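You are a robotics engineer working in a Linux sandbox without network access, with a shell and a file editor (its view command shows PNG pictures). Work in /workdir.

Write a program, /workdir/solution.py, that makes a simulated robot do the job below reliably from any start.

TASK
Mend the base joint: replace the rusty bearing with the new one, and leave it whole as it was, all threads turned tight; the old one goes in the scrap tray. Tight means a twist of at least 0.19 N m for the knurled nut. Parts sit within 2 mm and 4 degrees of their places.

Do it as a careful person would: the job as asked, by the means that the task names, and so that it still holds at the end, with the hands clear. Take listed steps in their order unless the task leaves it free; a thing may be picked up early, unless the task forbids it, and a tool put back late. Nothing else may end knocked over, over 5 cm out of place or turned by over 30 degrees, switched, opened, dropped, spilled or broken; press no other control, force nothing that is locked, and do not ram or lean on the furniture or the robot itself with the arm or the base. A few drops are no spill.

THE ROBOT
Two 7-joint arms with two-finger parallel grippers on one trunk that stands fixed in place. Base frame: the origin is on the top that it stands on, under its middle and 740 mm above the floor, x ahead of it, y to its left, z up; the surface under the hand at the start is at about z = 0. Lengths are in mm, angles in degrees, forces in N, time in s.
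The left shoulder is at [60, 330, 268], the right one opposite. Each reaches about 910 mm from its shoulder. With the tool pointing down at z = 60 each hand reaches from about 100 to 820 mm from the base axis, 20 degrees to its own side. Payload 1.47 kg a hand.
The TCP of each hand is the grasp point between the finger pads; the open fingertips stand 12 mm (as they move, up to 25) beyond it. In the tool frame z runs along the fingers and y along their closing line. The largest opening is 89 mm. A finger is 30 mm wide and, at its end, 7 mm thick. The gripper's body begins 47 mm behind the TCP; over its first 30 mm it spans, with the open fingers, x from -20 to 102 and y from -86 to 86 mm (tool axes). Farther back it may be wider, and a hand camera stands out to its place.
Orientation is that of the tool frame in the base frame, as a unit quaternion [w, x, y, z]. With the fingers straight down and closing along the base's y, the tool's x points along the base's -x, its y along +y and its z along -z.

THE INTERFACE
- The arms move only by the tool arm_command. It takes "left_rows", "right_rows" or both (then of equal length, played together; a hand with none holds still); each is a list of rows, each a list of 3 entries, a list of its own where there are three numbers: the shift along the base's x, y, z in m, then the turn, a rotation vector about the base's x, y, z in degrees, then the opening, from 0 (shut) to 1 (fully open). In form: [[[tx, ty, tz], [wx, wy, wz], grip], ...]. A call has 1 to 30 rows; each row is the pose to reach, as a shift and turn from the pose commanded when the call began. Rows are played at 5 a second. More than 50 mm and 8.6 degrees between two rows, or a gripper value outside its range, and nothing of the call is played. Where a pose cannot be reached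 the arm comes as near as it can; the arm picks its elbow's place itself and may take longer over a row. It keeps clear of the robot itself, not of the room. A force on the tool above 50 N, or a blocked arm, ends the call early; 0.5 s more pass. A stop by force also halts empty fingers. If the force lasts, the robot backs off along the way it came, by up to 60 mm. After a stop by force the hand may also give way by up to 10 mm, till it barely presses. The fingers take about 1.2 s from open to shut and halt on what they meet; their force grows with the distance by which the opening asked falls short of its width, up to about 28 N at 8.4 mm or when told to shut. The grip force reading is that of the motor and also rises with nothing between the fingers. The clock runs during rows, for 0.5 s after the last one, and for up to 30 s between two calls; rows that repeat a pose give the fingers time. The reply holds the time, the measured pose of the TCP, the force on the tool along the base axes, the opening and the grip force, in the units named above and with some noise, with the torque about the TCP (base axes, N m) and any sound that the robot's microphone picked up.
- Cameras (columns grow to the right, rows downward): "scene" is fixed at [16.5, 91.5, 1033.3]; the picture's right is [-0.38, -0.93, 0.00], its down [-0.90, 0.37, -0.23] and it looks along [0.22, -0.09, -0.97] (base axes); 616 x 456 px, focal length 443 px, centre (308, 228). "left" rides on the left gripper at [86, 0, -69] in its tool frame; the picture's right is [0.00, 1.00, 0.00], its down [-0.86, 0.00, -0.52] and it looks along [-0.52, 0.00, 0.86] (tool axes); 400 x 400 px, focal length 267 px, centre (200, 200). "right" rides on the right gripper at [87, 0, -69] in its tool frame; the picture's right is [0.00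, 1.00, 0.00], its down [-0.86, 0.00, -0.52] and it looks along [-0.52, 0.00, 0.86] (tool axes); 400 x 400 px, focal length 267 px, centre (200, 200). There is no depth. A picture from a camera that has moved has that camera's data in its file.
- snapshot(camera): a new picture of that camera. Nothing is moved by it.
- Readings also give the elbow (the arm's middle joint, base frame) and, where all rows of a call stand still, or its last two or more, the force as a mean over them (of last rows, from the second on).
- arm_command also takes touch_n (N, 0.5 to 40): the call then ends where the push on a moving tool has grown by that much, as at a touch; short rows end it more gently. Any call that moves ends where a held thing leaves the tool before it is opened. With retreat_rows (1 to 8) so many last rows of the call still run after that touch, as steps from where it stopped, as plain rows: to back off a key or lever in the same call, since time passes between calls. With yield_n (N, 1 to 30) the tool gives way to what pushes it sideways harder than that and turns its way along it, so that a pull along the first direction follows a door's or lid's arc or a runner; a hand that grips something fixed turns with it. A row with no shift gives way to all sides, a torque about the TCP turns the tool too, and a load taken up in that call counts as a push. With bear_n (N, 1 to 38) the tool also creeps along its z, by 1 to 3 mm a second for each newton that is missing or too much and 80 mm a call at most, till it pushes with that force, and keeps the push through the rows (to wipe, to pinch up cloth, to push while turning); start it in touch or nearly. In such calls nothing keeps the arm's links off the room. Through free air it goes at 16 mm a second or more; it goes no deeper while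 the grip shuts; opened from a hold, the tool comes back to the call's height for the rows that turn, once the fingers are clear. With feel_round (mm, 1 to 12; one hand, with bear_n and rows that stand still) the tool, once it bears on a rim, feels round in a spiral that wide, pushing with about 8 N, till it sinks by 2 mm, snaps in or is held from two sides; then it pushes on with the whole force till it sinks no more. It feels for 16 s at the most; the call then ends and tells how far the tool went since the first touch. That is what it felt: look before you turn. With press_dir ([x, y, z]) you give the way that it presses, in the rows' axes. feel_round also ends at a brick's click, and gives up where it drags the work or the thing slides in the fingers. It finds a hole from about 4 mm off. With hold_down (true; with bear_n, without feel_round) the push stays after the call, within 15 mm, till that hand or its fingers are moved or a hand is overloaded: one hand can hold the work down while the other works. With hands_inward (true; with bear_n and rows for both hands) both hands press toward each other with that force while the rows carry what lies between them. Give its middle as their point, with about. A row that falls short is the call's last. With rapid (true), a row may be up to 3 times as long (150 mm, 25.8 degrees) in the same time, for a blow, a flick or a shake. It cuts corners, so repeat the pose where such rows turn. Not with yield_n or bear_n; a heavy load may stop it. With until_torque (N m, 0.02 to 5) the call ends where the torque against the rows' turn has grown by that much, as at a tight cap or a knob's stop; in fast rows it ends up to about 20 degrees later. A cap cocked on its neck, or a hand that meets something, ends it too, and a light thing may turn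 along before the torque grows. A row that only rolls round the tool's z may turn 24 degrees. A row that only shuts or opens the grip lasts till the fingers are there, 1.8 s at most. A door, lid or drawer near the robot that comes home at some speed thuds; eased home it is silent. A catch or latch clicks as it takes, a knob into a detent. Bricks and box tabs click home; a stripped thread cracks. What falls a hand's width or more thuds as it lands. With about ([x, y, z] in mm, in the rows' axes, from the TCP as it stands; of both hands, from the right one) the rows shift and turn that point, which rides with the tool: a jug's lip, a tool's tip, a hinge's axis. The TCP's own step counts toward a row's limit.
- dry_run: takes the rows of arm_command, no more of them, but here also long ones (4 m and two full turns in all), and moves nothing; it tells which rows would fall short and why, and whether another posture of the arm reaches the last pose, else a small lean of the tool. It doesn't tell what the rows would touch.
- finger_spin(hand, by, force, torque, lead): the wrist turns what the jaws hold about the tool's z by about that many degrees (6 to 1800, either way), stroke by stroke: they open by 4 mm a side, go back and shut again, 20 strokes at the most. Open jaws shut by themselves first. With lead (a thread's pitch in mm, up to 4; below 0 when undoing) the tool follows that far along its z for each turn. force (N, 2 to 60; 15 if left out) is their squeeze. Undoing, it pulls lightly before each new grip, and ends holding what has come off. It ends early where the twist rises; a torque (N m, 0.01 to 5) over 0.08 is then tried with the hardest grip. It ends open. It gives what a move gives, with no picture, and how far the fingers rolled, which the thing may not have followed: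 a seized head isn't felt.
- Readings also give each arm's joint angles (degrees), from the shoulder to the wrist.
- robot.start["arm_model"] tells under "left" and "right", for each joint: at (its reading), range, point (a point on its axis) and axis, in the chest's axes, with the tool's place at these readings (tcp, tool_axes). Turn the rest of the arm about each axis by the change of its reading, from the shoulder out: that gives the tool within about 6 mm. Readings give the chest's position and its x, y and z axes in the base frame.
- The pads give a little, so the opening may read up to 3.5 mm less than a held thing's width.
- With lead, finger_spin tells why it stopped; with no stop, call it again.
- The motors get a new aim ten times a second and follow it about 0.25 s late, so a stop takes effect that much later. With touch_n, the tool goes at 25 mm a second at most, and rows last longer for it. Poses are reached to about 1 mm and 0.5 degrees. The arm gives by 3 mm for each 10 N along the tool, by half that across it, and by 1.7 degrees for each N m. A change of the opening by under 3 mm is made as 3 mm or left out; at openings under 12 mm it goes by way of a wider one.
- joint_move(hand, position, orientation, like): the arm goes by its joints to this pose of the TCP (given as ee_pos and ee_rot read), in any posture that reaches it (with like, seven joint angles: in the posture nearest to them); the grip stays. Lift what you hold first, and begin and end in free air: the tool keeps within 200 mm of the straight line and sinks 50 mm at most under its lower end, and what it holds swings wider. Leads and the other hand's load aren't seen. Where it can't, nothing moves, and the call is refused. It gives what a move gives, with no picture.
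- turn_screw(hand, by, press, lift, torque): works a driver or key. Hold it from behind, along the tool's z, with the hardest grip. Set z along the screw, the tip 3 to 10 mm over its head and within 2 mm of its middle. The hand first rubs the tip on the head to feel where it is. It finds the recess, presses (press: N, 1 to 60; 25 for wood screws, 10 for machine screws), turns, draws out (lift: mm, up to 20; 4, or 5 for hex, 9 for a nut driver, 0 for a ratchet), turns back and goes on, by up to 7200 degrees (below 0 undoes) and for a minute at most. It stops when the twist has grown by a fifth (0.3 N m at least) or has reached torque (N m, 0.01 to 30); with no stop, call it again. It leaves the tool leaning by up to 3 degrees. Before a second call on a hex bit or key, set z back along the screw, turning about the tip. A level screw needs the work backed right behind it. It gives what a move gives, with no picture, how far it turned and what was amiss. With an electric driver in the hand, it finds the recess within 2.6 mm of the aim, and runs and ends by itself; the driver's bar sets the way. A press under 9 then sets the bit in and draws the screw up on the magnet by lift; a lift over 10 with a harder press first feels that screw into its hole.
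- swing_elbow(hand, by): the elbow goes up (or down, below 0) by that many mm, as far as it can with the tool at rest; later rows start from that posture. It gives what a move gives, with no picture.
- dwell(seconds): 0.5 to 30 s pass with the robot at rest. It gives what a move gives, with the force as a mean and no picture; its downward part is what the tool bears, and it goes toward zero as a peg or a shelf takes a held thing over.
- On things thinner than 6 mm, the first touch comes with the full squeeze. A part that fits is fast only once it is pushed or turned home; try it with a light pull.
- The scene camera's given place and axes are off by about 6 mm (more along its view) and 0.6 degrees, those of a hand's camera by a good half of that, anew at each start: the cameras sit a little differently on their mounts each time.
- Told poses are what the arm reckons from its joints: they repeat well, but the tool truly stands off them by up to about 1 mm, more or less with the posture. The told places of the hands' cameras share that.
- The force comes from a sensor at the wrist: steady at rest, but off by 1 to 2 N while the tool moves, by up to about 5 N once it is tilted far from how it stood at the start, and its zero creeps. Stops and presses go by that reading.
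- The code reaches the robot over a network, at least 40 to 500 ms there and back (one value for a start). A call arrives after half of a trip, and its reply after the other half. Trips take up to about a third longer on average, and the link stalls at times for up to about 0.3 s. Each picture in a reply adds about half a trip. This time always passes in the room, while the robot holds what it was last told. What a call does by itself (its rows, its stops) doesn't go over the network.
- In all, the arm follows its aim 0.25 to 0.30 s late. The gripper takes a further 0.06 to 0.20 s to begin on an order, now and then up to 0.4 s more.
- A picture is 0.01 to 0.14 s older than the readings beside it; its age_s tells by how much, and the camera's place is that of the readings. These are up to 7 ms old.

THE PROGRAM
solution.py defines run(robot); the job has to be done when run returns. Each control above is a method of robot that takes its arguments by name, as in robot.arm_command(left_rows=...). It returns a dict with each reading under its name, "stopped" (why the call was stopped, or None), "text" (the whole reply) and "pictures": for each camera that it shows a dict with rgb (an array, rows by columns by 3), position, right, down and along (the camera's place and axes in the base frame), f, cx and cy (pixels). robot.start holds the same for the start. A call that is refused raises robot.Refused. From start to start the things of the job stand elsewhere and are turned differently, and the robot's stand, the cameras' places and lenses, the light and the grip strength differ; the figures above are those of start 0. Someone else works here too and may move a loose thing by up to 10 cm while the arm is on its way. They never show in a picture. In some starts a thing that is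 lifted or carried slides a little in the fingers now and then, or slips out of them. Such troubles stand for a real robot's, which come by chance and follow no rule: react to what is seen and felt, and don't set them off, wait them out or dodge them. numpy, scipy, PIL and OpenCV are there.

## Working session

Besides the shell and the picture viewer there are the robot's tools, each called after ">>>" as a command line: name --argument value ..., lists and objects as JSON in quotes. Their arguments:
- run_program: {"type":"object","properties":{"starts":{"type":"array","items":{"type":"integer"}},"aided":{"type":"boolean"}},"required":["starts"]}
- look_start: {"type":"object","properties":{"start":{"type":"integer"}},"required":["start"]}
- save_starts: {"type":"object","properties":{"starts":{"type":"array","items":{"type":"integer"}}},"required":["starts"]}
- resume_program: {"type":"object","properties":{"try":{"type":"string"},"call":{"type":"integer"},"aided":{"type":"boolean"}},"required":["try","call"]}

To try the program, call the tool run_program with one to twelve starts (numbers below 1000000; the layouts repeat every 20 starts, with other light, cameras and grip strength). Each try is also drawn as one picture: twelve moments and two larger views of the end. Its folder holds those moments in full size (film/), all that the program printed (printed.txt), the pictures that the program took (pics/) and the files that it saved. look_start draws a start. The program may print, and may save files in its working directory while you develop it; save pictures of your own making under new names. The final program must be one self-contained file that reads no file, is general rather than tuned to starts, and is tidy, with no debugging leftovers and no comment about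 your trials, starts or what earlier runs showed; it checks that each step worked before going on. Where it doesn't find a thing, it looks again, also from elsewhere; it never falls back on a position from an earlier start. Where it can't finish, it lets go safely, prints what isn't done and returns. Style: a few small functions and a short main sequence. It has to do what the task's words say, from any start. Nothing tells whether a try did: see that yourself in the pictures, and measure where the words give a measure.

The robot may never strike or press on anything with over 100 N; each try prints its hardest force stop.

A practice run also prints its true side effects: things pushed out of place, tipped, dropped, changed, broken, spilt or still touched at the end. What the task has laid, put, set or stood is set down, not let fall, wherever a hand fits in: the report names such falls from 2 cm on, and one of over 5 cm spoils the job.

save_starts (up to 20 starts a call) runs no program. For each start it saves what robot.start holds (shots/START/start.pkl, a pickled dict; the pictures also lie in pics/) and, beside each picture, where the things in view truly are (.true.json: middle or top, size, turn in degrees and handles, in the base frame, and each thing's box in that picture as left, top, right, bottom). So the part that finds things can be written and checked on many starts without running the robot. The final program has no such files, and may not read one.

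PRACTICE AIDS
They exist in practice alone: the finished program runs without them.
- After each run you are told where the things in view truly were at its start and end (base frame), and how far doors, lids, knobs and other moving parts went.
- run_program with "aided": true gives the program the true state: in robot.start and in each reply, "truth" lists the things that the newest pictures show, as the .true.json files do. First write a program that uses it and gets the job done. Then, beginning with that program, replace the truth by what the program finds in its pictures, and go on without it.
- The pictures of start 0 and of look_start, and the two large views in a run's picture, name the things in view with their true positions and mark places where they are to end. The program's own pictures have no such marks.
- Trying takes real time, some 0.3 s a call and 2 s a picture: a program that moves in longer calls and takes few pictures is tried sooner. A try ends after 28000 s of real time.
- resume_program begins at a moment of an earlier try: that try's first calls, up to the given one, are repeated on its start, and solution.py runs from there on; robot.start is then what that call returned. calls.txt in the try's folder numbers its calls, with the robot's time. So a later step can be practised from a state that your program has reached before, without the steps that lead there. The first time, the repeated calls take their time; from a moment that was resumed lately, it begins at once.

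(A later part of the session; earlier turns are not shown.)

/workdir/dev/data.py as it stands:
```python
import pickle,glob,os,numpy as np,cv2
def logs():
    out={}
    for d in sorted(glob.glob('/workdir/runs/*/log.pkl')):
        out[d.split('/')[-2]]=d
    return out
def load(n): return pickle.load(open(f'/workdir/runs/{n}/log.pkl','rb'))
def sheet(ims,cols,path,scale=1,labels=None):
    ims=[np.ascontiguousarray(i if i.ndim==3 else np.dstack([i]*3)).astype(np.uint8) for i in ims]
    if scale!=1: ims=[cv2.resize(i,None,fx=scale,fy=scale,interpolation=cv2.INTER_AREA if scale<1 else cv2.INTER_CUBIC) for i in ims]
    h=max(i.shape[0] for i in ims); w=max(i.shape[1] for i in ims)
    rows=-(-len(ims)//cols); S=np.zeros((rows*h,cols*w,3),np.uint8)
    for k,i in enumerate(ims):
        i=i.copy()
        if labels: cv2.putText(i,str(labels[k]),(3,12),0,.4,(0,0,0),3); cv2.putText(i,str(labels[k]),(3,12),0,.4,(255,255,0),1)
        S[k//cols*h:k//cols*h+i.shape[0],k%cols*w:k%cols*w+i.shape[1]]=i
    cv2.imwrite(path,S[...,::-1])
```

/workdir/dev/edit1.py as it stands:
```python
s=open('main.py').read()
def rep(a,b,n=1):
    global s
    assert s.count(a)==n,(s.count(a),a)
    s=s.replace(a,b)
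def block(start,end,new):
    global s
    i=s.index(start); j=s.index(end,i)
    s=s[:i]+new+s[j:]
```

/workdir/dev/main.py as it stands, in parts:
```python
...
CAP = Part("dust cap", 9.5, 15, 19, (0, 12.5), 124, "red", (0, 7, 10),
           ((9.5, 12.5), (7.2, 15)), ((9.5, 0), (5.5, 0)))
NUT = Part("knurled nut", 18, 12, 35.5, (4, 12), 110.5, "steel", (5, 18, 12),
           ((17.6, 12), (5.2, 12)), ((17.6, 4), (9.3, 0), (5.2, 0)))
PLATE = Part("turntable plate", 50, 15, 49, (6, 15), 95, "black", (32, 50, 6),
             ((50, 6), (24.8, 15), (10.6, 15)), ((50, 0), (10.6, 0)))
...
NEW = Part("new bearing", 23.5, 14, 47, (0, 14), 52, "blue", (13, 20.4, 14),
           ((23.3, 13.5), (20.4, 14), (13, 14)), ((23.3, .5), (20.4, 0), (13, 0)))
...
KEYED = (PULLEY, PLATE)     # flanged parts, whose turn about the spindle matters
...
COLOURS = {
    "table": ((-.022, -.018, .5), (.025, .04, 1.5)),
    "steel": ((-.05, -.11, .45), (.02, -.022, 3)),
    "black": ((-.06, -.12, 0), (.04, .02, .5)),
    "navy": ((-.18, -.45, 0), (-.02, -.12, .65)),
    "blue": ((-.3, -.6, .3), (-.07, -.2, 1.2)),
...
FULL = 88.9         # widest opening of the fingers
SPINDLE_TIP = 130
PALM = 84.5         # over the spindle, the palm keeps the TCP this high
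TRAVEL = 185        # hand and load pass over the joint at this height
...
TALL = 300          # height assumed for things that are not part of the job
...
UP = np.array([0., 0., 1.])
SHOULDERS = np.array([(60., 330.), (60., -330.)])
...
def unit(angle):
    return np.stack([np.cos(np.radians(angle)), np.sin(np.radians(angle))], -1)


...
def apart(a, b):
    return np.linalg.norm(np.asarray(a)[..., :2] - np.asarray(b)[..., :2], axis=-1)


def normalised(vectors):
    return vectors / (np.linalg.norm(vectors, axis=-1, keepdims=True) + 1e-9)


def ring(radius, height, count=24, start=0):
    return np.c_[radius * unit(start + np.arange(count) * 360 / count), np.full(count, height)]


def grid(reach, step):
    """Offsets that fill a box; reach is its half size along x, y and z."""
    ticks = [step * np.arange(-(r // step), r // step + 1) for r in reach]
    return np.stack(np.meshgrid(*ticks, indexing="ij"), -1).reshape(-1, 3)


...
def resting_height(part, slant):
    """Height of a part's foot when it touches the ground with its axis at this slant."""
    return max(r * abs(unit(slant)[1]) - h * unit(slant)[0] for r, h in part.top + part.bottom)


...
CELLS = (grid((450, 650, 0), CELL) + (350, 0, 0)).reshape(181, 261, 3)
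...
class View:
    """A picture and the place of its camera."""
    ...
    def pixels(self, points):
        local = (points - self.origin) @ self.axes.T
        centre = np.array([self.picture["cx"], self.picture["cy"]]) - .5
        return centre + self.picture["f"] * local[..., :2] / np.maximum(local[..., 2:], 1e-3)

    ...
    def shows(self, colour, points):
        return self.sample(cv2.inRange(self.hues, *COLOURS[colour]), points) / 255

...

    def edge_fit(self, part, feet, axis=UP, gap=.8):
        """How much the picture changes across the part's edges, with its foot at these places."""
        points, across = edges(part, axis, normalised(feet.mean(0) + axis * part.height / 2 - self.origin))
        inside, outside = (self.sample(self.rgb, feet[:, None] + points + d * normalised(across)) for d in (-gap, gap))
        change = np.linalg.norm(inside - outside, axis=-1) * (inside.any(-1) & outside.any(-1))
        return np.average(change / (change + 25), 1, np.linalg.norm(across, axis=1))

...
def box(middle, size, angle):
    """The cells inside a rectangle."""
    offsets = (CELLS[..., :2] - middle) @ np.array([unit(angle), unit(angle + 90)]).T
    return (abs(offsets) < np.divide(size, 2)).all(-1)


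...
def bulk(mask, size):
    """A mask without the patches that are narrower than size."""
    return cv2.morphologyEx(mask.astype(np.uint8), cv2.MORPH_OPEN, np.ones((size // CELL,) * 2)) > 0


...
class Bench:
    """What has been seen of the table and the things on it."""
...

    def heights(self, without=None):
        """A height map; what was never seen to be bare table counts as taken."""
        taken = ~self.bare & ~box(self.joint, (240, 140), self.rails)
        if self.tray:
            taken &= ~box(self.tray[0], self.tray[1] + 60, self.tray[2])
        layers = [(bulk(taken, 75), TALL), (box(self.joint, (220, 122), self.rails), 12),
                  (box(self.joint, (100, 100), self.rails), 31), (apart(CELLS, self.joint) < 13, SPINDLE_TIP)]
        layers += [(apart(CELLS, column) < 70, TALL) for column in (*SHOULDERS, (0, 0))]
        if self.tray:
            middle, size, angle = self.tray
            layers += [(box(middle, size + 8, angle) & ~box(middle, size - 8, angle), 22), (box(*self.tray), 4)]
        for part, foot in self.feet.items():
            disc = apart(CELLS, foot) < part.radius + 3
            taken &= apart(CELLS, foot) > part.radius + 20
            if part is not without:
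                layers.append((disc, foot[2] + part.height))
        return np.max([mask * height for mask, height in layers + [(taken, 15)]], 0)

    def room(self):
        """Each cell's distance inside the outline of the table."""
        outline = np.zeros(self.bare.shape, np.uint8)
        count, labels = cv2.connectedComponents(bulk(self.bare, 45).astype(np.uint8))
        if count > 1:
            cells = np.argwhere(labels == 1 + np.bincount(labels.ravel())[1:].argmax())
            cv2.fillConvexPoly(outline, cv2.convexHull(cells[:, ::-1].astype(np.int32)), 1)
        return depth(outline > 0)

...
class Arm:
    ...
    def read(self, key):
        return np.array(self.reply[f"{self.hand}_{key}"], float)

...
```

View /tmp/s.png

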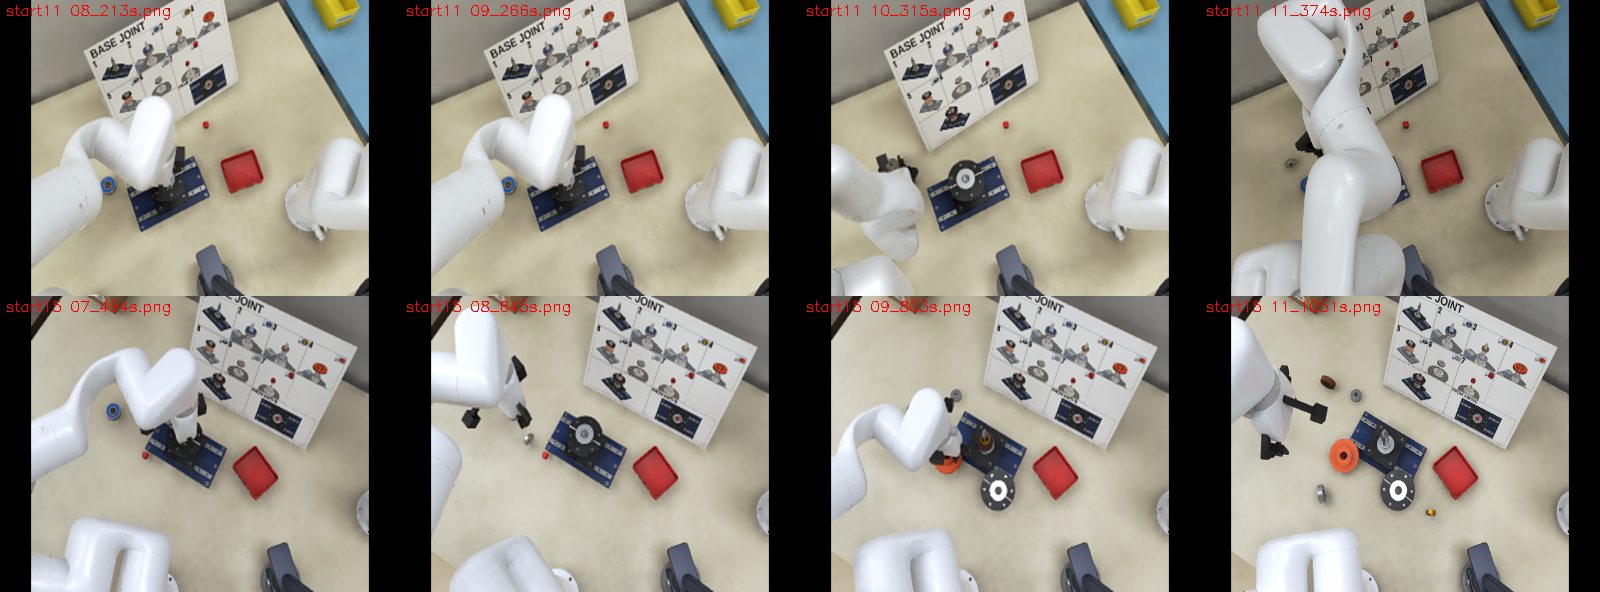

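```bash
cd /workdir/dev && cat > pdata.py <<'E'
import pickle,glob,numpy as np,cv2
import main as M
from data import sheet,load
P={p.name:p for p in (M.OLD,M.NEW,*M.STACK)}
def samples(pat='*'):
    for f in sorted(glob.glob(f'/workdir/runs/{pat}/poses.pkl')):
        for k,r in enumerate(pickle.load(open(f,'rb'))):
            r['id']=f.split('/')[-2].replace('_start','/')[1:]+f'#{k}'; yield r
def views(r,sl=slice(None)): return [M.View(v['pic'],v['mount']) for v in r['views'][sl]]
def bench(r):
    b=M.Bench(); d=pickle.loads(r['bench']); b.bare,b.joint,b.rails,b.tray=d['bare'],d['joint'],d['rails'],d['tray']; b.feet={P[n]:f for n,f in d['feet'].items()}; return b
def crop(v,c,size,img=None,n=110):
    p=v.pixels(np.array(c,float)); d=np.linalg.norm(v.origin-c); r=int(size*.85*267/d)+5
    return cv2.resize(cv2.getRectSubPix(v.picture['rgb'] if img is None else img,(2*r,2*r),tuple(map(float,p))),(n,n),interpolation=cv2.INTER_CUBIC)
E
python - <<'E'
from pdata import *
ims=[];lab=[]
for r in samples():
    t=r['truth']; part=P[r['part']]
    if t['tilt']<5 or (part in (M.SPACER,M.PULLEY,M.OLD) and '5#' in r['id']) or (part is M.CAP and '15#' in r['id']): continue
    for v in views(r,slice(4,6)):
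        ims.append(crop(v,t['centre'],2*part.radius)); lab.append(f"{r['id'][3:]} {t['tilt']}")
    m=np.dstack([cv2.inRange(v.hues,*M.COLOURS[c]) for c in (part.colour,'steel','table')])
    ims.append(crop(v,t['centre'],2*part.radius,m)); lab.append('')
print(len(ims)); sheet(ims[:72],12,'/tmp/s.png',1,lab)
E
```

```text
60
```

View /tmp/s.png

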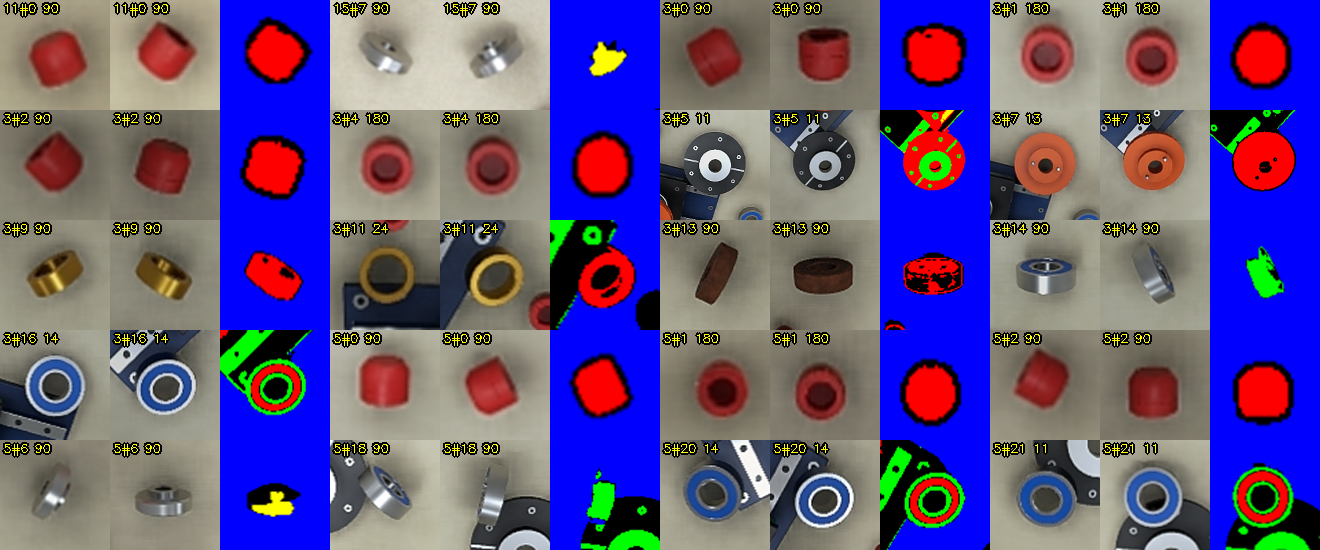

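```bash
cd /workdir/dev && cat > fitp.py <<'E'
from main import *
from scipy.optimize import minimize
def tipped(vector):
    """The axis of a part that has tipped over in this direction by as many degrees as the vector is long."""
    return Rotation.from_rotvec((-vector[1], vector[0], 0), degrees=True).apply(UP)

def fit_pose(views, part, place, top=6, dbg=None):
    def sharpness(middles, axis, gap):
        return np.mean([view.edge_fit(part, middles - axis * part.height / 2, axis, gap) for view in views], 0)
    guesses = []
    for tilt in (0, 15, 30, 55, 90) + (125, 160, 180) * (part in (NUT, CAP)):
        for tip in ring(tilt, 0, 1 + int(23 * unit(tilt)[1])):
            axis = tipped(tip)
            middles = place + UP * (resting_height(part, tilt) + axis[2] * part.height / 2) + grid((10, 10, 4), 2)
            scores = sharpness(middles, axis, 1.5)
            guesses.append((scores.max(), middles[scores.argmax()], axis))
    fits = []
    for _, middle, axis in sorted(guesses, key=lambda guess: -guess[0])[:top]:
        def pose(v): return middle + v[:3], normalised(axis + v[3:] / part.radius)
        fit = minimize(lambda v: -sharpness(pose(v)[0][None], pose(v)[1], .8)[0], np.zeros(6), method="Nelder-Mead",
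                       options=dict(initial_simplex=np.vstack([np.zeros(6), 1.5 * np.eye(6)]), xatol=.1, fatol=.001))
        fits.append((-fit.fun, *pose(fit.x)))
    if dbg is not None: dbg += fits
    return max(fits, key=lambda fit: fit[0])
E
cat > t_fit.py <<'E'
from pdata import *
import fitp,time,sys
from multiprocessing import Pool
np.set_printoptions(precision=1,suppress=True)
def one(r):
    part=P[r['part']]; t=r['truth']; c=np.array(t['centre']); rng=np.random.default_rng(1)
    t0=time.time(); dbg=[]
    s,m,a=fitp.fit_pose(views(r,slice(4,7)),part,np.r_[c[:2]+rng.uniform(-5,5,2),0],dbg=dbg)
    ax=r['axis']; d=a@ax
    if part in M.RINGS: d=abs(d)
    err=np.degrees(np.arccos(np.clip(d,-1,1)))
    alt=[f for f in dbg if (abs(f[2]@a) if part in M.RINGS else f[2]@a)<.9]
    return f"{r['id']:9s} {part.name[:9]:9s} tilt {t['tilt']:3d} got {np.degrees(np.arccos(a[2])):4.0f} err {err:4.0f} pos {m-c} s {s:.2f} alt {max([f[0] for f in alt],default=0):.2f} {time.time()-t0:.0f}s"
if __name__=='__main__':
    with Pool(2) as p:
        for l in p.imap(one,[r for r in samples(sys.argv[1] if len(sys.argv)>1 else '*') if len(sys.argv)<3 or sys.argv[2] in r['part']]): print(l)
E
OMP_NUM_THREADS=1 python t_fit.py
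```

```text
21/11#0   dust cap  tilt  90 got   91 err    7 pos [0.8 0.5 1.5] s 0.69 alt 0.64 6s
21/15#0   dust cap  tilt  90 got   92 err    3 pos [ 1.1 -0.5 -0.3] s 0.67 alt 0.63 7s
21/15#1   dust cap  tilt 180 got  180 err    0 pos [ 0.8  0.  -0.9] s 0.71 alt 0.68 8s
21/15#2   dust cap  tilt  90 got   95 err    5 pos [ 0.7  0.2 -1. ] s 0.71 alt 0.68 6s
21/15#3   dust cap  tilt 180 got  179 err    1 pos [ 0.7 -0.3 -0.4] s 0.73 alt 0.70 5s
21/15#4   dust cap  tilt  90 got   92 err    2 pos [0.9 0.4 0.2] s 0.66 alt 0.64 6s
21/15#5   dust cap  tilt   0 got    1 err    1 pos [ 0.5 -0.2 -0.2] s 0.69 alt 0.00 5s
21/15#6   dust cap  tilt  90 got   93 err    3 pos [ 0.3 -0.  -1.3] s 0.69 alt 0.68 5s
21/15#7   knurled n tilt  90 got   88 err    2 pos [0.5 0.3 0.9] s 0.64 alt 0.51 7s
21/3#0    dust cap  tilt  90 got   92 err    2 pos [ 0.3  0.6 -1. ] s 0.64 alt 0.57 6s
21/3#1    dust cap  tilt 180 got  179 err    1 pos [ 1.1  0.7 -0.4] s 0.74 alt 0.70 6s
21/3#2    dust cap  tilt  90 got   90 err    3 pos [ 0.4  0.2 -0.2] s 0.64 alt 0.55 6s
21/3#3    dust cap  tilt   0 got    1 err    1 pos [ 0.6  0.1 -0.1] s 0.72 alt 0.00 6s
21/3#4    dust cap  tilt 180 got  179 err    1 pos [ 1.   0.2 -0.4] s 0.73 alt 0.69 6s
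21/3#5    turntable tilt  11 got   11 err    0 pos [ 0.5 -0.2  0.4] s 0.85 alt 0.00 6s
21/3#6    turntable tilt   0 got    1 err    1 pos [ 0.5  0.2 -0.5] s 0.88 alt 0.00 6s
21/3#7    toothed p tilt  13 got   13 err    1 pos [ 1.   0.2 -2.4] s 0.72 alt 0.00 6s
21/3#8    toothed p tilt   0 got    1 err    1 pos [ 1.2  0.2 -3.1] s 0.71 alt 0.00 6s
21/3#9    brass spa tilt  90 got   89 err    1 pos [ 0.4  0.9 -0.2] s 0.70 alt 0.00 5s
21/3#10   brass spa tilt   0 got    3 err    3 pos [0.6 0.5 0.4] s 0.79 alt 0.00 4s
21/3#11   brass spa tilt  24 got   23 err    1 pos [ 0.3  1.  -0. ] s 0.75 alt 0.66 4s
21/3#12   brass spa tilt   0 got    2 err    2 pos [0.1 0.7 0.3] s 0.76 alt 0.00 5s
21/3#13   rusty bea tilt  90 got   90 err    0 pos [ 1.1  0.2 -0.7] s 0.60 alt 0.00 4s
21/3#14   new beari tilt  90 got   89 err    1 pos [ 0.9  0.2 -0.5] s 0.66 alt 0.00 8s
21/3#15   new beari tilt   0 got    1 err    1 pos [ 0.2  0.1 -0.3] s 0.80 alt 0.00 7s
21/3#16   new beari tilt  14 got   13 err    1 pos [0.5 0.2 0.3] s 0.81 alt 0.00 6s
21/3#17   new beari tilt   0 got    1 err    1 pos [0.8 0.4 0.5] s 0.79 alt 0.00 6s
21/5#0    dust cap  tilt  90 got   90 err    1 pos [-0.7  2.   0.2] s 0.71 alt 0.66 7s
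21/5#1    dust cap  tilt 180 got  178 err    2 pos [1.  2.5 0.6] s 0.71 alt 0.65 7s
21/5#2    dust cap  tilt  90 got   91 err    1 pos [0.1 2.1 1. ] s 0.63 alt 0.55 5s
21/5#3    dust cap  tilt   0 got    0 err    0 pos [-0.7  2.6 -0.2] s 0.73 alt 0.00 6s
21/5#4    dust cap  tilt   0 got    0 err    0 pos [ 0.2  2.7 -0.3] s 0.73 alt 0.00 5s
21/5#5    dust cap  tilt   0 got    1 err    1 pos [0.1 2.9 0.5] s 0.68 alt 0.00 5s
21/5#6    knurled n tilt  90 got   93 err    3 pos [0.4 1.6 2.1] s 0.58 alt 0.48 6s
21/5#7    toothed p tilt  13 got   13 err    0 pos [ 0.9  2.8 -2.4] s 0.72 alt 0.00 6s
21/5#8    toothed p tilt   0 got    0 err    0 pos [ 0.5  2.5 -2.2] s 0.71 alt 0.00 7s
21/5#9    brass spa tilt  90 got   91 err    2 pos [0.4 2.9 0.7] s 0.69 alt 0.00 4s
21/5#10   brass spa tilt  15 got   19 err   22 pos [-0.9  1.9  0.9] s 0.69 alt 0.65 5s
21/5#11   brass spa tilt   0 got    2 err    2 pos [-0.7  2.   0. ] s 0.78 alt 0.00 4s
21/5#12   brass spa tilt  23 got   22 err    1 pos [0.7 2.4 0.4] s 0.73 alt 0.66 4s
21/5#13   brass spa tilt   0 got    1 err    1 pos [-0.7  2.3  1.2] s 0.78 alt 0.00 4s
21/5#14   rusty bea tilt  90 got   90 err    1 pos [-0.2  2.6 -0.5] s 0.73 alt 0.00 4s
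21/5#15   rusty bea tilt   0 got    1 err    1 pos [-0.6  2.7  0.4] s 0.74 alt 0.00 4s
21/5#16   rusty bea tilt  14 got   13 err    1 pos [ 0.2  2.3 -0.1] s 0.68 alt 0.00 4s
21/5#17   rusty bea tilt   0 got    2 err    2 pos [-0.3  2.4  0.2] s 0.74 alt 0.00 4s
21/5#18   new beari tilt  90 got   90 err   12 pos [-0.7  2.6  0.6] s 0.66 alt 0.43 5s
21/5#19   new beari tilt   0 got    2 err    2 pos [ 0.2  2.7 -0.4] s 0.84 alt 0.00 5s
21/5#20   new beari tilt  14 got   14 err    1 pos [0.4 2.8 0. ] s 0.81 alt 0.00 5s
21/5#21   new beari tilt  11 got   12 err   23 pos [-1.1  1.8  1.2] s 0.73 alt 0.00 5s
```

```bash
cd /workdir/dev && cat > e.py <<'E'
exec(open('edit1.py').read())
block("    def heights(","    def room(",'''    def heights(self, without=None, unknown=15):
        """A height map. Where the table was never seen bare, a small patch counts as unknown high, a wide one as tall."""
        taken = ~self.bare & ~box(self.joint, (240, 140), self.rails)
        layers = [(box(self.joint, (220, 122), self.rails), 10), (box(self.joint, (100, 100), self.rails), 31),
                  (apart(CELLS, self.joint) < 4, SPINDLE_STEP)]
        layers += [(apart(CELLS, column) < 70, TALL) for column in (*SHOULDERS, (0, 0))]
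        if self.tray:
            middle, size, angle = self.tray
            taken &= ~box(middle, size + 60, angle)
            layers += [(box(middle, size + 8, angle) & ~box(middle, size - 8, angle), 22), (box(*self.tray), 4)]
        for part, foot in self.feet.items():
            taken &= apart(CELLS, foot) > part.radius + 20
            if part is not without:
                layers.append((apart(CELLS, foot) < part.radius + 3, foot[2] + part.height))
        return np.max([mask * height for mask, height in layers + [(taken, unknown), (bulk(taken, 75), TALL)]], 0)

''')
rep("SPINDLE_TIP = 130\n","SPINDLE_STEP, SPINDLE_TIP = 107, 130\n")
rep('''    def edge_fit(''','''    def patch_fit(self, part, places):
        """How well a patch of the part's colour, in whatever pose, lies on each of these places and ends round it."""
        disc = part.radius * np.sqrt(np.arange(.5, 36) / 36)[:, None] * unit(137.5 * np.arange(36))
        points, fits = np.vstack([np.c_[disc, np.zeros(36)], ring(part.radius + 9, 0, 18)]), []
        for height in (.6 * part.height,) if part in KEYED else (.6 * part.height, 1.5 * part.radius):
            colours = (part.colour, "steel") if part is NEW else (part.colour,)
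            shown = np.max([self.shows(colour, places[:, None] + points + height * UP) for colour in colours], 0)
            fits.append(shown[:, :36].mean(1) * (1 - shown[:, 36:].mean(1)) ** 3)
        return np.max(fits, 0)

    def edge_fit(''')
open('main.py','w').write(s)
E
python e.py
cat > t_cand.py <<'E'
from pdata import *
from main import *
import time,sys
from multiprocessing import Pool
np.set_printoptions(precision=2,suppress=True)
def one(r):
    part=P[r['part']]; t=r['truth']; c=np.array(t['centre']); b=bench(r); t0=time.time()
    H=b.heights(part,0); places=(CELLS+UP*H[...,None])[H<TALL]
    sc=np.zeros(len(places))
    for v in views(r,slice(0,4)):
        near=apart(places,v.origin)<480
        sc[near]=np.maximum(sc[near],v.patch_fit(part,places[near]))
    sc*=np.where(places[:,2]>0,.3,1)
    out=[];first=None
    for k in range(4):
        p=places[sc.argmax()]; ok=apart(p,c)<part.radius+15
        out.append(f"{'*' if ok else ''}{sc.max():.2f}"+('' if ok else f"@{p[0]:.0f},{p[1]:.0f},{p[2]:.0f}"))
        if ok and first is None: first=p
        sc[apart(places,p)<2*part.radius+15]=0
    near=places[apart(places,c if first is None else first)<45]
    s=np.mean([v.patch_fit(part,near) for v in views(r,slice(4,7))],0)
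    best=near[s.argmax()]; w=(s>.8*s.max())&(near[:,2]==best[2]); m=near[w].mean(0)
    return f"{r['id']:9s} {part.name[:6]} {t['tilt']:3d} close {s.max():.2f} err {np.round(m[:2]-c[:2])} z{best[2]:.0f} | {' '.join(out)}"
if __name__=='__main__':
    with Pool(2) as p:
        for l in p.imap(one,[r for r in samples(sys.argv[1] if len(sys.argv)>1 else '*') if len(sys.argv)<3 or sys.argv[2] in r['part']]): print(l)
E
OMP_NUM_THREADS=1 python t_cand.py
```

```text
21/11#0   dust c  90 close 0.84 err [2. 0.] z0 | *0.93 0.09@175,-235,4 0.07@260,-150,4 0.06@255,-250,4
21/15#0   dust c  90 close 0.85 err [ 2. -0.] z0 | *0.86 0.08@315,-30,4 0.07@295,40,22 0.07@230,-75,4
21/15#1   dust c 180 close 0.90 err [ 1. -0.] z0 | *0.88 0.09@295,20,4 0.07@195,0,22 0.06@230,-75,4
21/15#2   dust c  90 close 0.87 err [2. 1.] z0 | *0.88 0.20@320,5,0 0.16@290,25,4 0.09@335,-30,0
21/15#3   dust c 180 close 0.93 err [1. 0.] z0 | *0.92 0.23@275,40,0 0.23@200,10,0 0.11@255,10,4
21/15#4   dust c  90 close 0.91 err [ 1. -2.] z0 | *0.92 0.08@310,30,0 0.07@320,-45,4 0.06@230,-75,4
21/15#5   dust c   0 close 0.93 err [0. 0.] z0 | *0.95 0.20@210,5,22 0.11@430,115,0 0.07@310,30,0
21/15#6   dust c  90 close 0.81 err [ 0. -2.] z0 | *0.80 0.21@305,35,22 0.07@330,-20,0 0.07@225,-60,4
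21/15#7   knurle  90 close 0.26 err [-1. -2.] z0 | *0.39 0.35@425,-25,0 0.35@490,45,0 0.30@125,300,0
21/3#0    dust c  90 close 0.91 err [ 2. -0.] z0 | *0.94 0.42@345,-200,0 0.20@435,-210,0 0.15@345,-235,0
21/3#1    dust c 180 close 0.84 err [0. 0.] z0 | *0.86 0.40@350,-185,0 0.26@435,-210,0 0.12@415,-180,0
21/3#2    dust c  90 close 0.91 err [-1.  0.] z0 | *0.94 0.35@345,-225,0 0.21@345,-190,0 0.21@430,-190,0
21/3#3    dust c   0 close 0.96 err [0. 0.] z0 | *0.97 0.27@565,-120,0 0.22@630,-130,0 0.05@360,-35,10
21/3#4    dust c 180 close 0.91 err [ 0. -0.] z0 | *0.90 0.34@345,-190,0 0.32@435,-200,0 0.16@380,-185,0
21/3#5    turnta  11 close 0.63 err [4. 1.] z0 | *0.72 0.34@615,-115,0 0.33@515,345,0 0.31@-35,-125,0
21/3#6    turnta   0 close 0.67 err [1. 0.] z0 | *0.76 0.33@365,590,0 0.33@-25,345,0 0.32@125,-85,0
21/3#7    toothe  13 close 0.93 err [5. 0.] z0 | *0.93 0.03@345,-220,0 0.01@345,5,31 0.00@-100,-360,0
21/3#8    toothe   0 close 0.92 err [0. 0.] z0 | *0.92 0.03@325,-240,0 0.02@430,15,0 0.02@315,20,31
21/3#9    brass   90 close 0.56 err [-0. -0.] z0 | *0.69 0.00@-100,-360,0 0.00@-100,-360,0 0.00@-100,-360,0
21/3#10   brass    0 close 0.46 err [2. 0.] z0 | *0.64 0.03@585,430,0 0.00@-100,-360,0 0.00@-100,-360,0
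21/3#11   brass   24 close 0.55 err [-0.  1.] z4 | *0.20 0.05@295,-25,22 0.00@-100,-360,0 0.00@-100,-360,0
21/3#12   brass    0 close 0.62 err [ 1. -1.] z0 | *0.69 0.47@625,445,0 0.01@610,490,0 0.00@-100,-360,0
21/3#13   rusty   90 close 0.38 err [2. 1.] z0 | *0.47 0.11@235,-35,0 0.10@340,-240,0 0.03@355,-175,0
21/3#14   new be  90 close 0.45 err [3. 0.] z0 | 0.53@245,5,0 *0.46 0.45@500,-35,0 0.40@130,350,0
21/3#15   new be   0 close 0.66 err [-1. -0.] z0 | *0.71 0.51@370,145,0 0.43@260,35,0 0.41@495,-15,0
21/3#16   new be  14 close 0.57 err [-4. -0.] z0 | 0.66@250,0,0 *0.64 0.39@-35,325,0 0.33@515,165,0
21/3#17   new be   0 close 0.70 err [1. 1.] z0 | *0.70 0.60@250,0,0 0.37@435,90,0 0.34@405,145,0
21/5#0    dust c  90 close 0.81 err [-0.  2.] z0 | *0.87 0.31@385,-95,0 0.18@425,-95,0 0.17@385,0,110
21/5#1    dust c 180 close 0.96 err [1. 0.] z0 | *0.96 0.12@335,-195,0 0.12@445,-120,0 0.08@395,-110,4
21/5#2    dust c  90 close 0.88 err [-0.  4.] z0 | *0.87 0.12@335,-205,0 0.10@445,-120,0 0.07@355,-110,4
21/5#3    dust c   0 close 0.93 err [-1.  2.] z0 | *0.95 0.48@360,-95,0 0.19@380,-10,110 0.14@420,-95,0
21/5#4    dust c   0 close 0.92 err [-1.  2.] z0 | *0.94 0.17@360,-95,0 0.14@425,-110,4 0.09@335,-205,0
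21/5#5    dust c   0 close 0.91 err [0. 4.] z0 | *0.94 0.21@335,-200,0 0.19@445,-120,0 0.08@350,-110,4
21/5#6    knurle  90 close 0.25 err [-1.  3.] z0 | 0.37@-30,65,0 0.37@550,50,0 0.36@565,-130,0 0.35@-75,90,0
21/5#7    toothe  13 close 0.91 err [3. 4.] z0 | *0.94 0.00@400,-10,31 0.00@315,45,31 0.00@-100,-650,0
21/5#8    toothe   0 close 0.93 err [0. 2.] z0 | *0.91 0.03@325,-130,0 0.01@340,60,31 0.00@-100,-650,0
21/5#9    brass   90 close 0.56 err [0. 3.] z0 | *0.56 0.00@-100,-650,0 0.00@-100,-650,0 0.00@-100,-650,0
21/5#10   brass   15 close 0.57 err [2. 2.] z0 | *0.63 0.28@610,455,0 0.18@720,450,0 0.10@675,440,0
21/5#11   brass    0 close 0.60 err [-1.  1.] z0 | *0.65 0.24@615,445,0 0.00@660,440,0 0.00@-100,-650,0
21/5#12   brass   23 close 0.57 err [-0.  2.] z0 | *0.63 0.00@-100,-650,0 0.00@-100,-650,0 0.00@-100,-650,0
21/5#13   brass    0 close 0.58 err [0. 2.] z0 | *0.75 0.20@740,445,0 0.16@620,450,0 0.06@775,475,0
21/5#14   rusty   90 close 0.52 err [-1.  1.] z0 | *0.62 0.56@590,625,0 0.44@430,620,0 0.41@500,630,0
21/5#15   rusty    0 close 0.79 err [-0.  3.] z0 | *0.83 0.11@610,470,0 0.11@445,-150,0 0.10@410,-85,0
21/5#16   rusty   14 close 0.80 err [-0.  2.] z0 | *0.85 0.12@230,-5,0 0.09@335,-150,0 0.06@425,60,0
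21/5#17   rusty    0 close 0.83 err [-1.  1.] z0 | *0.88 0.45@435,625,0 0.44@360,625,0 0.40@525,615,0
21/5#18   new be  90 close 0.36 err [2. 6.] z0 | 0.75@390,285,0 *0.46 0.36@120,285,0 0.35@130,360,0
21/5#19   new be   0 close 0.74 err [1. 3.] z0 | *0.72 0.61@295,-165,0 0.54@50,55,0 0.51@540,-10,0
21/5#20   new be  14 close 0.51 err [-5.  2.] z0 | 0.72@390,270,0 0.69@295,-170,0 *0.62 0.45@555,75,0
21/5#21   new be  11 close 0.51 err [4. 3.] z0 | 0.85@390,290,0 *0.61 0.51@565,0,0 0.41@130,360,0
```

```bash
cd /workdir/dev && cat > t_false.py <<'E'
from pdata import *
from main import *
import fitp,time,sys
from multiprocessing import Pool
np.set_printoptions(precision=2,suppress=True)
def one(job):
    r,name=job; part=P[name]; c=np.array(r['truth']['centre']); b=bench(r)
    H=b.heights(part,0); places=(CELLS+UP*H[...,None])[H<TALL]
    V=views(r,slice(4,7))
    near=places[apart(places,c)<100]
    if name==r['part']: near=near[apart(near,c)>2*part.radius+15]
    s=np.mean([v.patch_fit(part,near) for v in V],0)
    if s.max()<.1: return None
    best=near[s.argmax()]
    e,m,a=fitp.fit_pose(V,part,best,top=3)
    what=min([(apart(f,m),p.name[:6]) for p,f in b.feet.items()]+[(apart(b.tray[0],m)-50,'tray')])
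    return f"{r['id']:9s} {name[:6]} patch {s.max():.2f} edge {e:.2f} tilt {np.degrees(np.arccos(a[2])):.0f} z{best[2]:.0f} near {what[1]} {what[0]:.0f}"
if __name__=='__main__':
    S=list(samples())
    jobs=[(r,n) for r in S if r['tag']=='lean' or r['id'] in('21/3#15','21/3#14','21/5#6','21/15#7','21/5#18','21/3#6','21/3#0','21/3#2','21/5#1') for n in ('knurled nut','new bearing','dust cap','turntable plate')]
    with Pool(2) as p:
        R=[l for l in p.imap(one,jobs) if l]
    R.sort(key=lambda l:(l.split()[1],-float(l.split('edge')[1].split()[0])))
    import itertools
    for k,g in itertools.groupby(R,key=lambda l:l.split()[1]): print('\n'.join(list(g)[:11]))
E
OMP_NUM_THREADS=1 python t_false.py
```

```text
multiprocessing.pool.RemoteTraceback: 
"""
Traceback (most recent call last):
  File "/workdir/dev/t_false.py", line 12, in one
    s=np.mean([v.patch_fit(part,near) for v in V],0)
               ~~~~~~~~~~~^^^^^^^^^^^
  File "/workdir/dev/main.py", line 240, in patch_fit
    shown = np.max([self.shows(colour, places[:, None] + points + height * UP) for colour in colours], 0)
                    ~~~~~~~~~~^^^^^^^^^^^^^^^^^^^^^^^^^^^^^^^^^^^^^^^^^^^^^^^^
  File "/workdir/dev/main.py", line 218, in shows
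    return self.sample(cv2.inRange(self.hues, *COLOURS[colour]), points) / 255
           ~~~~~~~~~~~^^^^^^^^^^^^^^^^^^^^^^^^^^^^^^^^^^^^^^^^^^^^^^^^^^
  File "/workdir/dev/main.py", line 215, in sample
    return cv2.remap(layer, self.pixels(points).astype(np.float32), None, cv2.INTER_LINEAR)
           ~~~~~~~~~^^^^^^^^^^^^^^^^^^^^^^^^^^^^^^^^^^^^^^^^^^^^^^^^^^^^^^^^^^^^^^^^^^^^^^^
cv2.error: OpenCV(4.12.0) /io/opencv/modules/imgproc/src/imgwarp.cpp:1703: error: (-215:Assertion failed) !_map1.empty() in function 'remap'

"""

The above exception was the direct cause of the following exception:

Traceback (most recent call last):
  File "/workdir/dev/t_false.py", line 22, in <module>
    R=[l for l in p.imap(one,jobs) if l]
                  ~~~~~~^^^^^^^^^^
cv2.error: OpenCV(4.12.0) /io/opencv/modules/imgproc/src/imgwarp.cpp:1703: error: (-215:Assertion failed) !_map1.empty() in function 'remap'
```

```bash
cd /workdir/dev && sed -i 's/^    s=np.mean(\[v.patch_fit/    if not len(near): return None\n&/' t_false.py && OMP_NUM_THREADS=1 python t_false.py
```

```text
21/5#7    dust c patch 0.90 edge 0.77 tilt 1 z0 near dust c 3
21/5#16   dust c patch 0.89 edge 0.76 tilt 1 z0 near dust c 3
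21/5#20   dust c patch 0.89 edge 0.76 tilt 0 z0 near dust c 3
21/5#12   dust c patch 0.90 edge 0.75 tilt 0 z0 near dust c 3
21/5#6    dust c patch 0.23 edge 0.73 tilt 1 z0 near dust c 3
21/15#7   dust c patch 0.85 edge 0.72 tilt 93 z0 near dust c 7
21/3#11   dust c patch 0.89 edge 0.72 tilt 179 z0 near dust c 1
21/5#1    dust c patch 0.21 edge 0.53 tilt 86 z4 near tray 15
21/5#12   knurle patch 0.45 edge 0.75 tilt 8 z0 near knurle 31
21/3#11   knurle patch 0.82 edge 0.73 tilt 6 z0 near tray 36
21/5#16   knurle patch 0.48 edge 0.72 tilt 6 z0 near knurle 31
21/5#7    knurle patch 0.44 edge 0.70 tilt 5 z0 near knurle 31
21/5#6    knurle patch 0.31 edge 0.66 tilt 83 z10 near tray 77
21/15#7   knurle patch 0.39 edge 0.65 tilt 87 z10 near dust c 36
21/3#4    knurle patch 0.38 edge 0.65 tilt 81 z10 near tray -29
21/3#0    knurle patch 0.37 edge 0.64 tilt 83 z10 near tray -29
21/3#2    knurle patch 0.32 edge 0.64 tilt 83 z10 near tray -28
21/5#1    knurle patch 0.36 edge 0.64 tilt 91 z10 near tray 77
21/15#6   knurle patch 0.39 edge 0.60 tilt 83 z10 near dust c 29
21/5#4    new be patch 0.67 edge 0.80 tilt 0 z0 near new be 1
21/3#6    new be patch 0.53 edge 0.77 tilt 2 z0 near new be 1
21/15#7   new be patch 0.62 edge 0.76 tilt 1 z0 near new be 1
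21/3#14   new be patch 0.29 edge 0.60 tilt 88 z10 near new be 94
21/5#6    new be patch 0.29 edge 0.58 tilt 90 z10 near tray 79
21/3#0    new be patch 0.33 edge 0.55 tilt 87 z10 near tray -27
21/3#2    new be patch 0.29 edge 0.55 tilt 89 z10 near tray -26
21/3#4    new be patch 0.35 edge 0.55 tilt 84 z10 near tray -30
21/5#1    new be patch 0.29 edge 0.55 tilt 89 z10 near tray 74
21/3#7    new be patch 0.42 edge 0.49 tilt 90 z10 near toothe 61
21/5#20   new be patch 0.54 edge 0.49 tilt 87 z31 near new be 97
21/5#18   turnta patch 0.53 edge 0.86 tilt 0 z0 near new be 58
21/15#6   turnta patch 0.34 edge 0.41 tilt 55 z95 near dust c 54
21/5#20   turnta patch 0.30 edge 0.40 tilt 88 z31 near new be 92
21/3#4    turnta patch 0.30 edge 0.39 tilt 56 z95 near tray -21
21/3#16   turnta patch 0.29 edge 0.39 tilt 89 z31 near tray 37
21/5#16   turnta patch 0.36 edge 0.39 tilt 89 z31 near rusty  94
21/3#7    turnta patch 0.33 edge 0.38 tilt 89 z31 near brass  18
21/3#11   turnta patch 0.37 edge 0.38 tilt 87 z66 near tray 6
21/5#12   turnta patch 0.34 edge 0.38 tilt 52 z66 near rusty  27
21/5#4    turnta patch 0.28 edge 0.36 tilt 54 z95 near brass  35
21/5#7    turnta patch 0.36 edge 0.36 tilt 54 z31 near brass  22
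```

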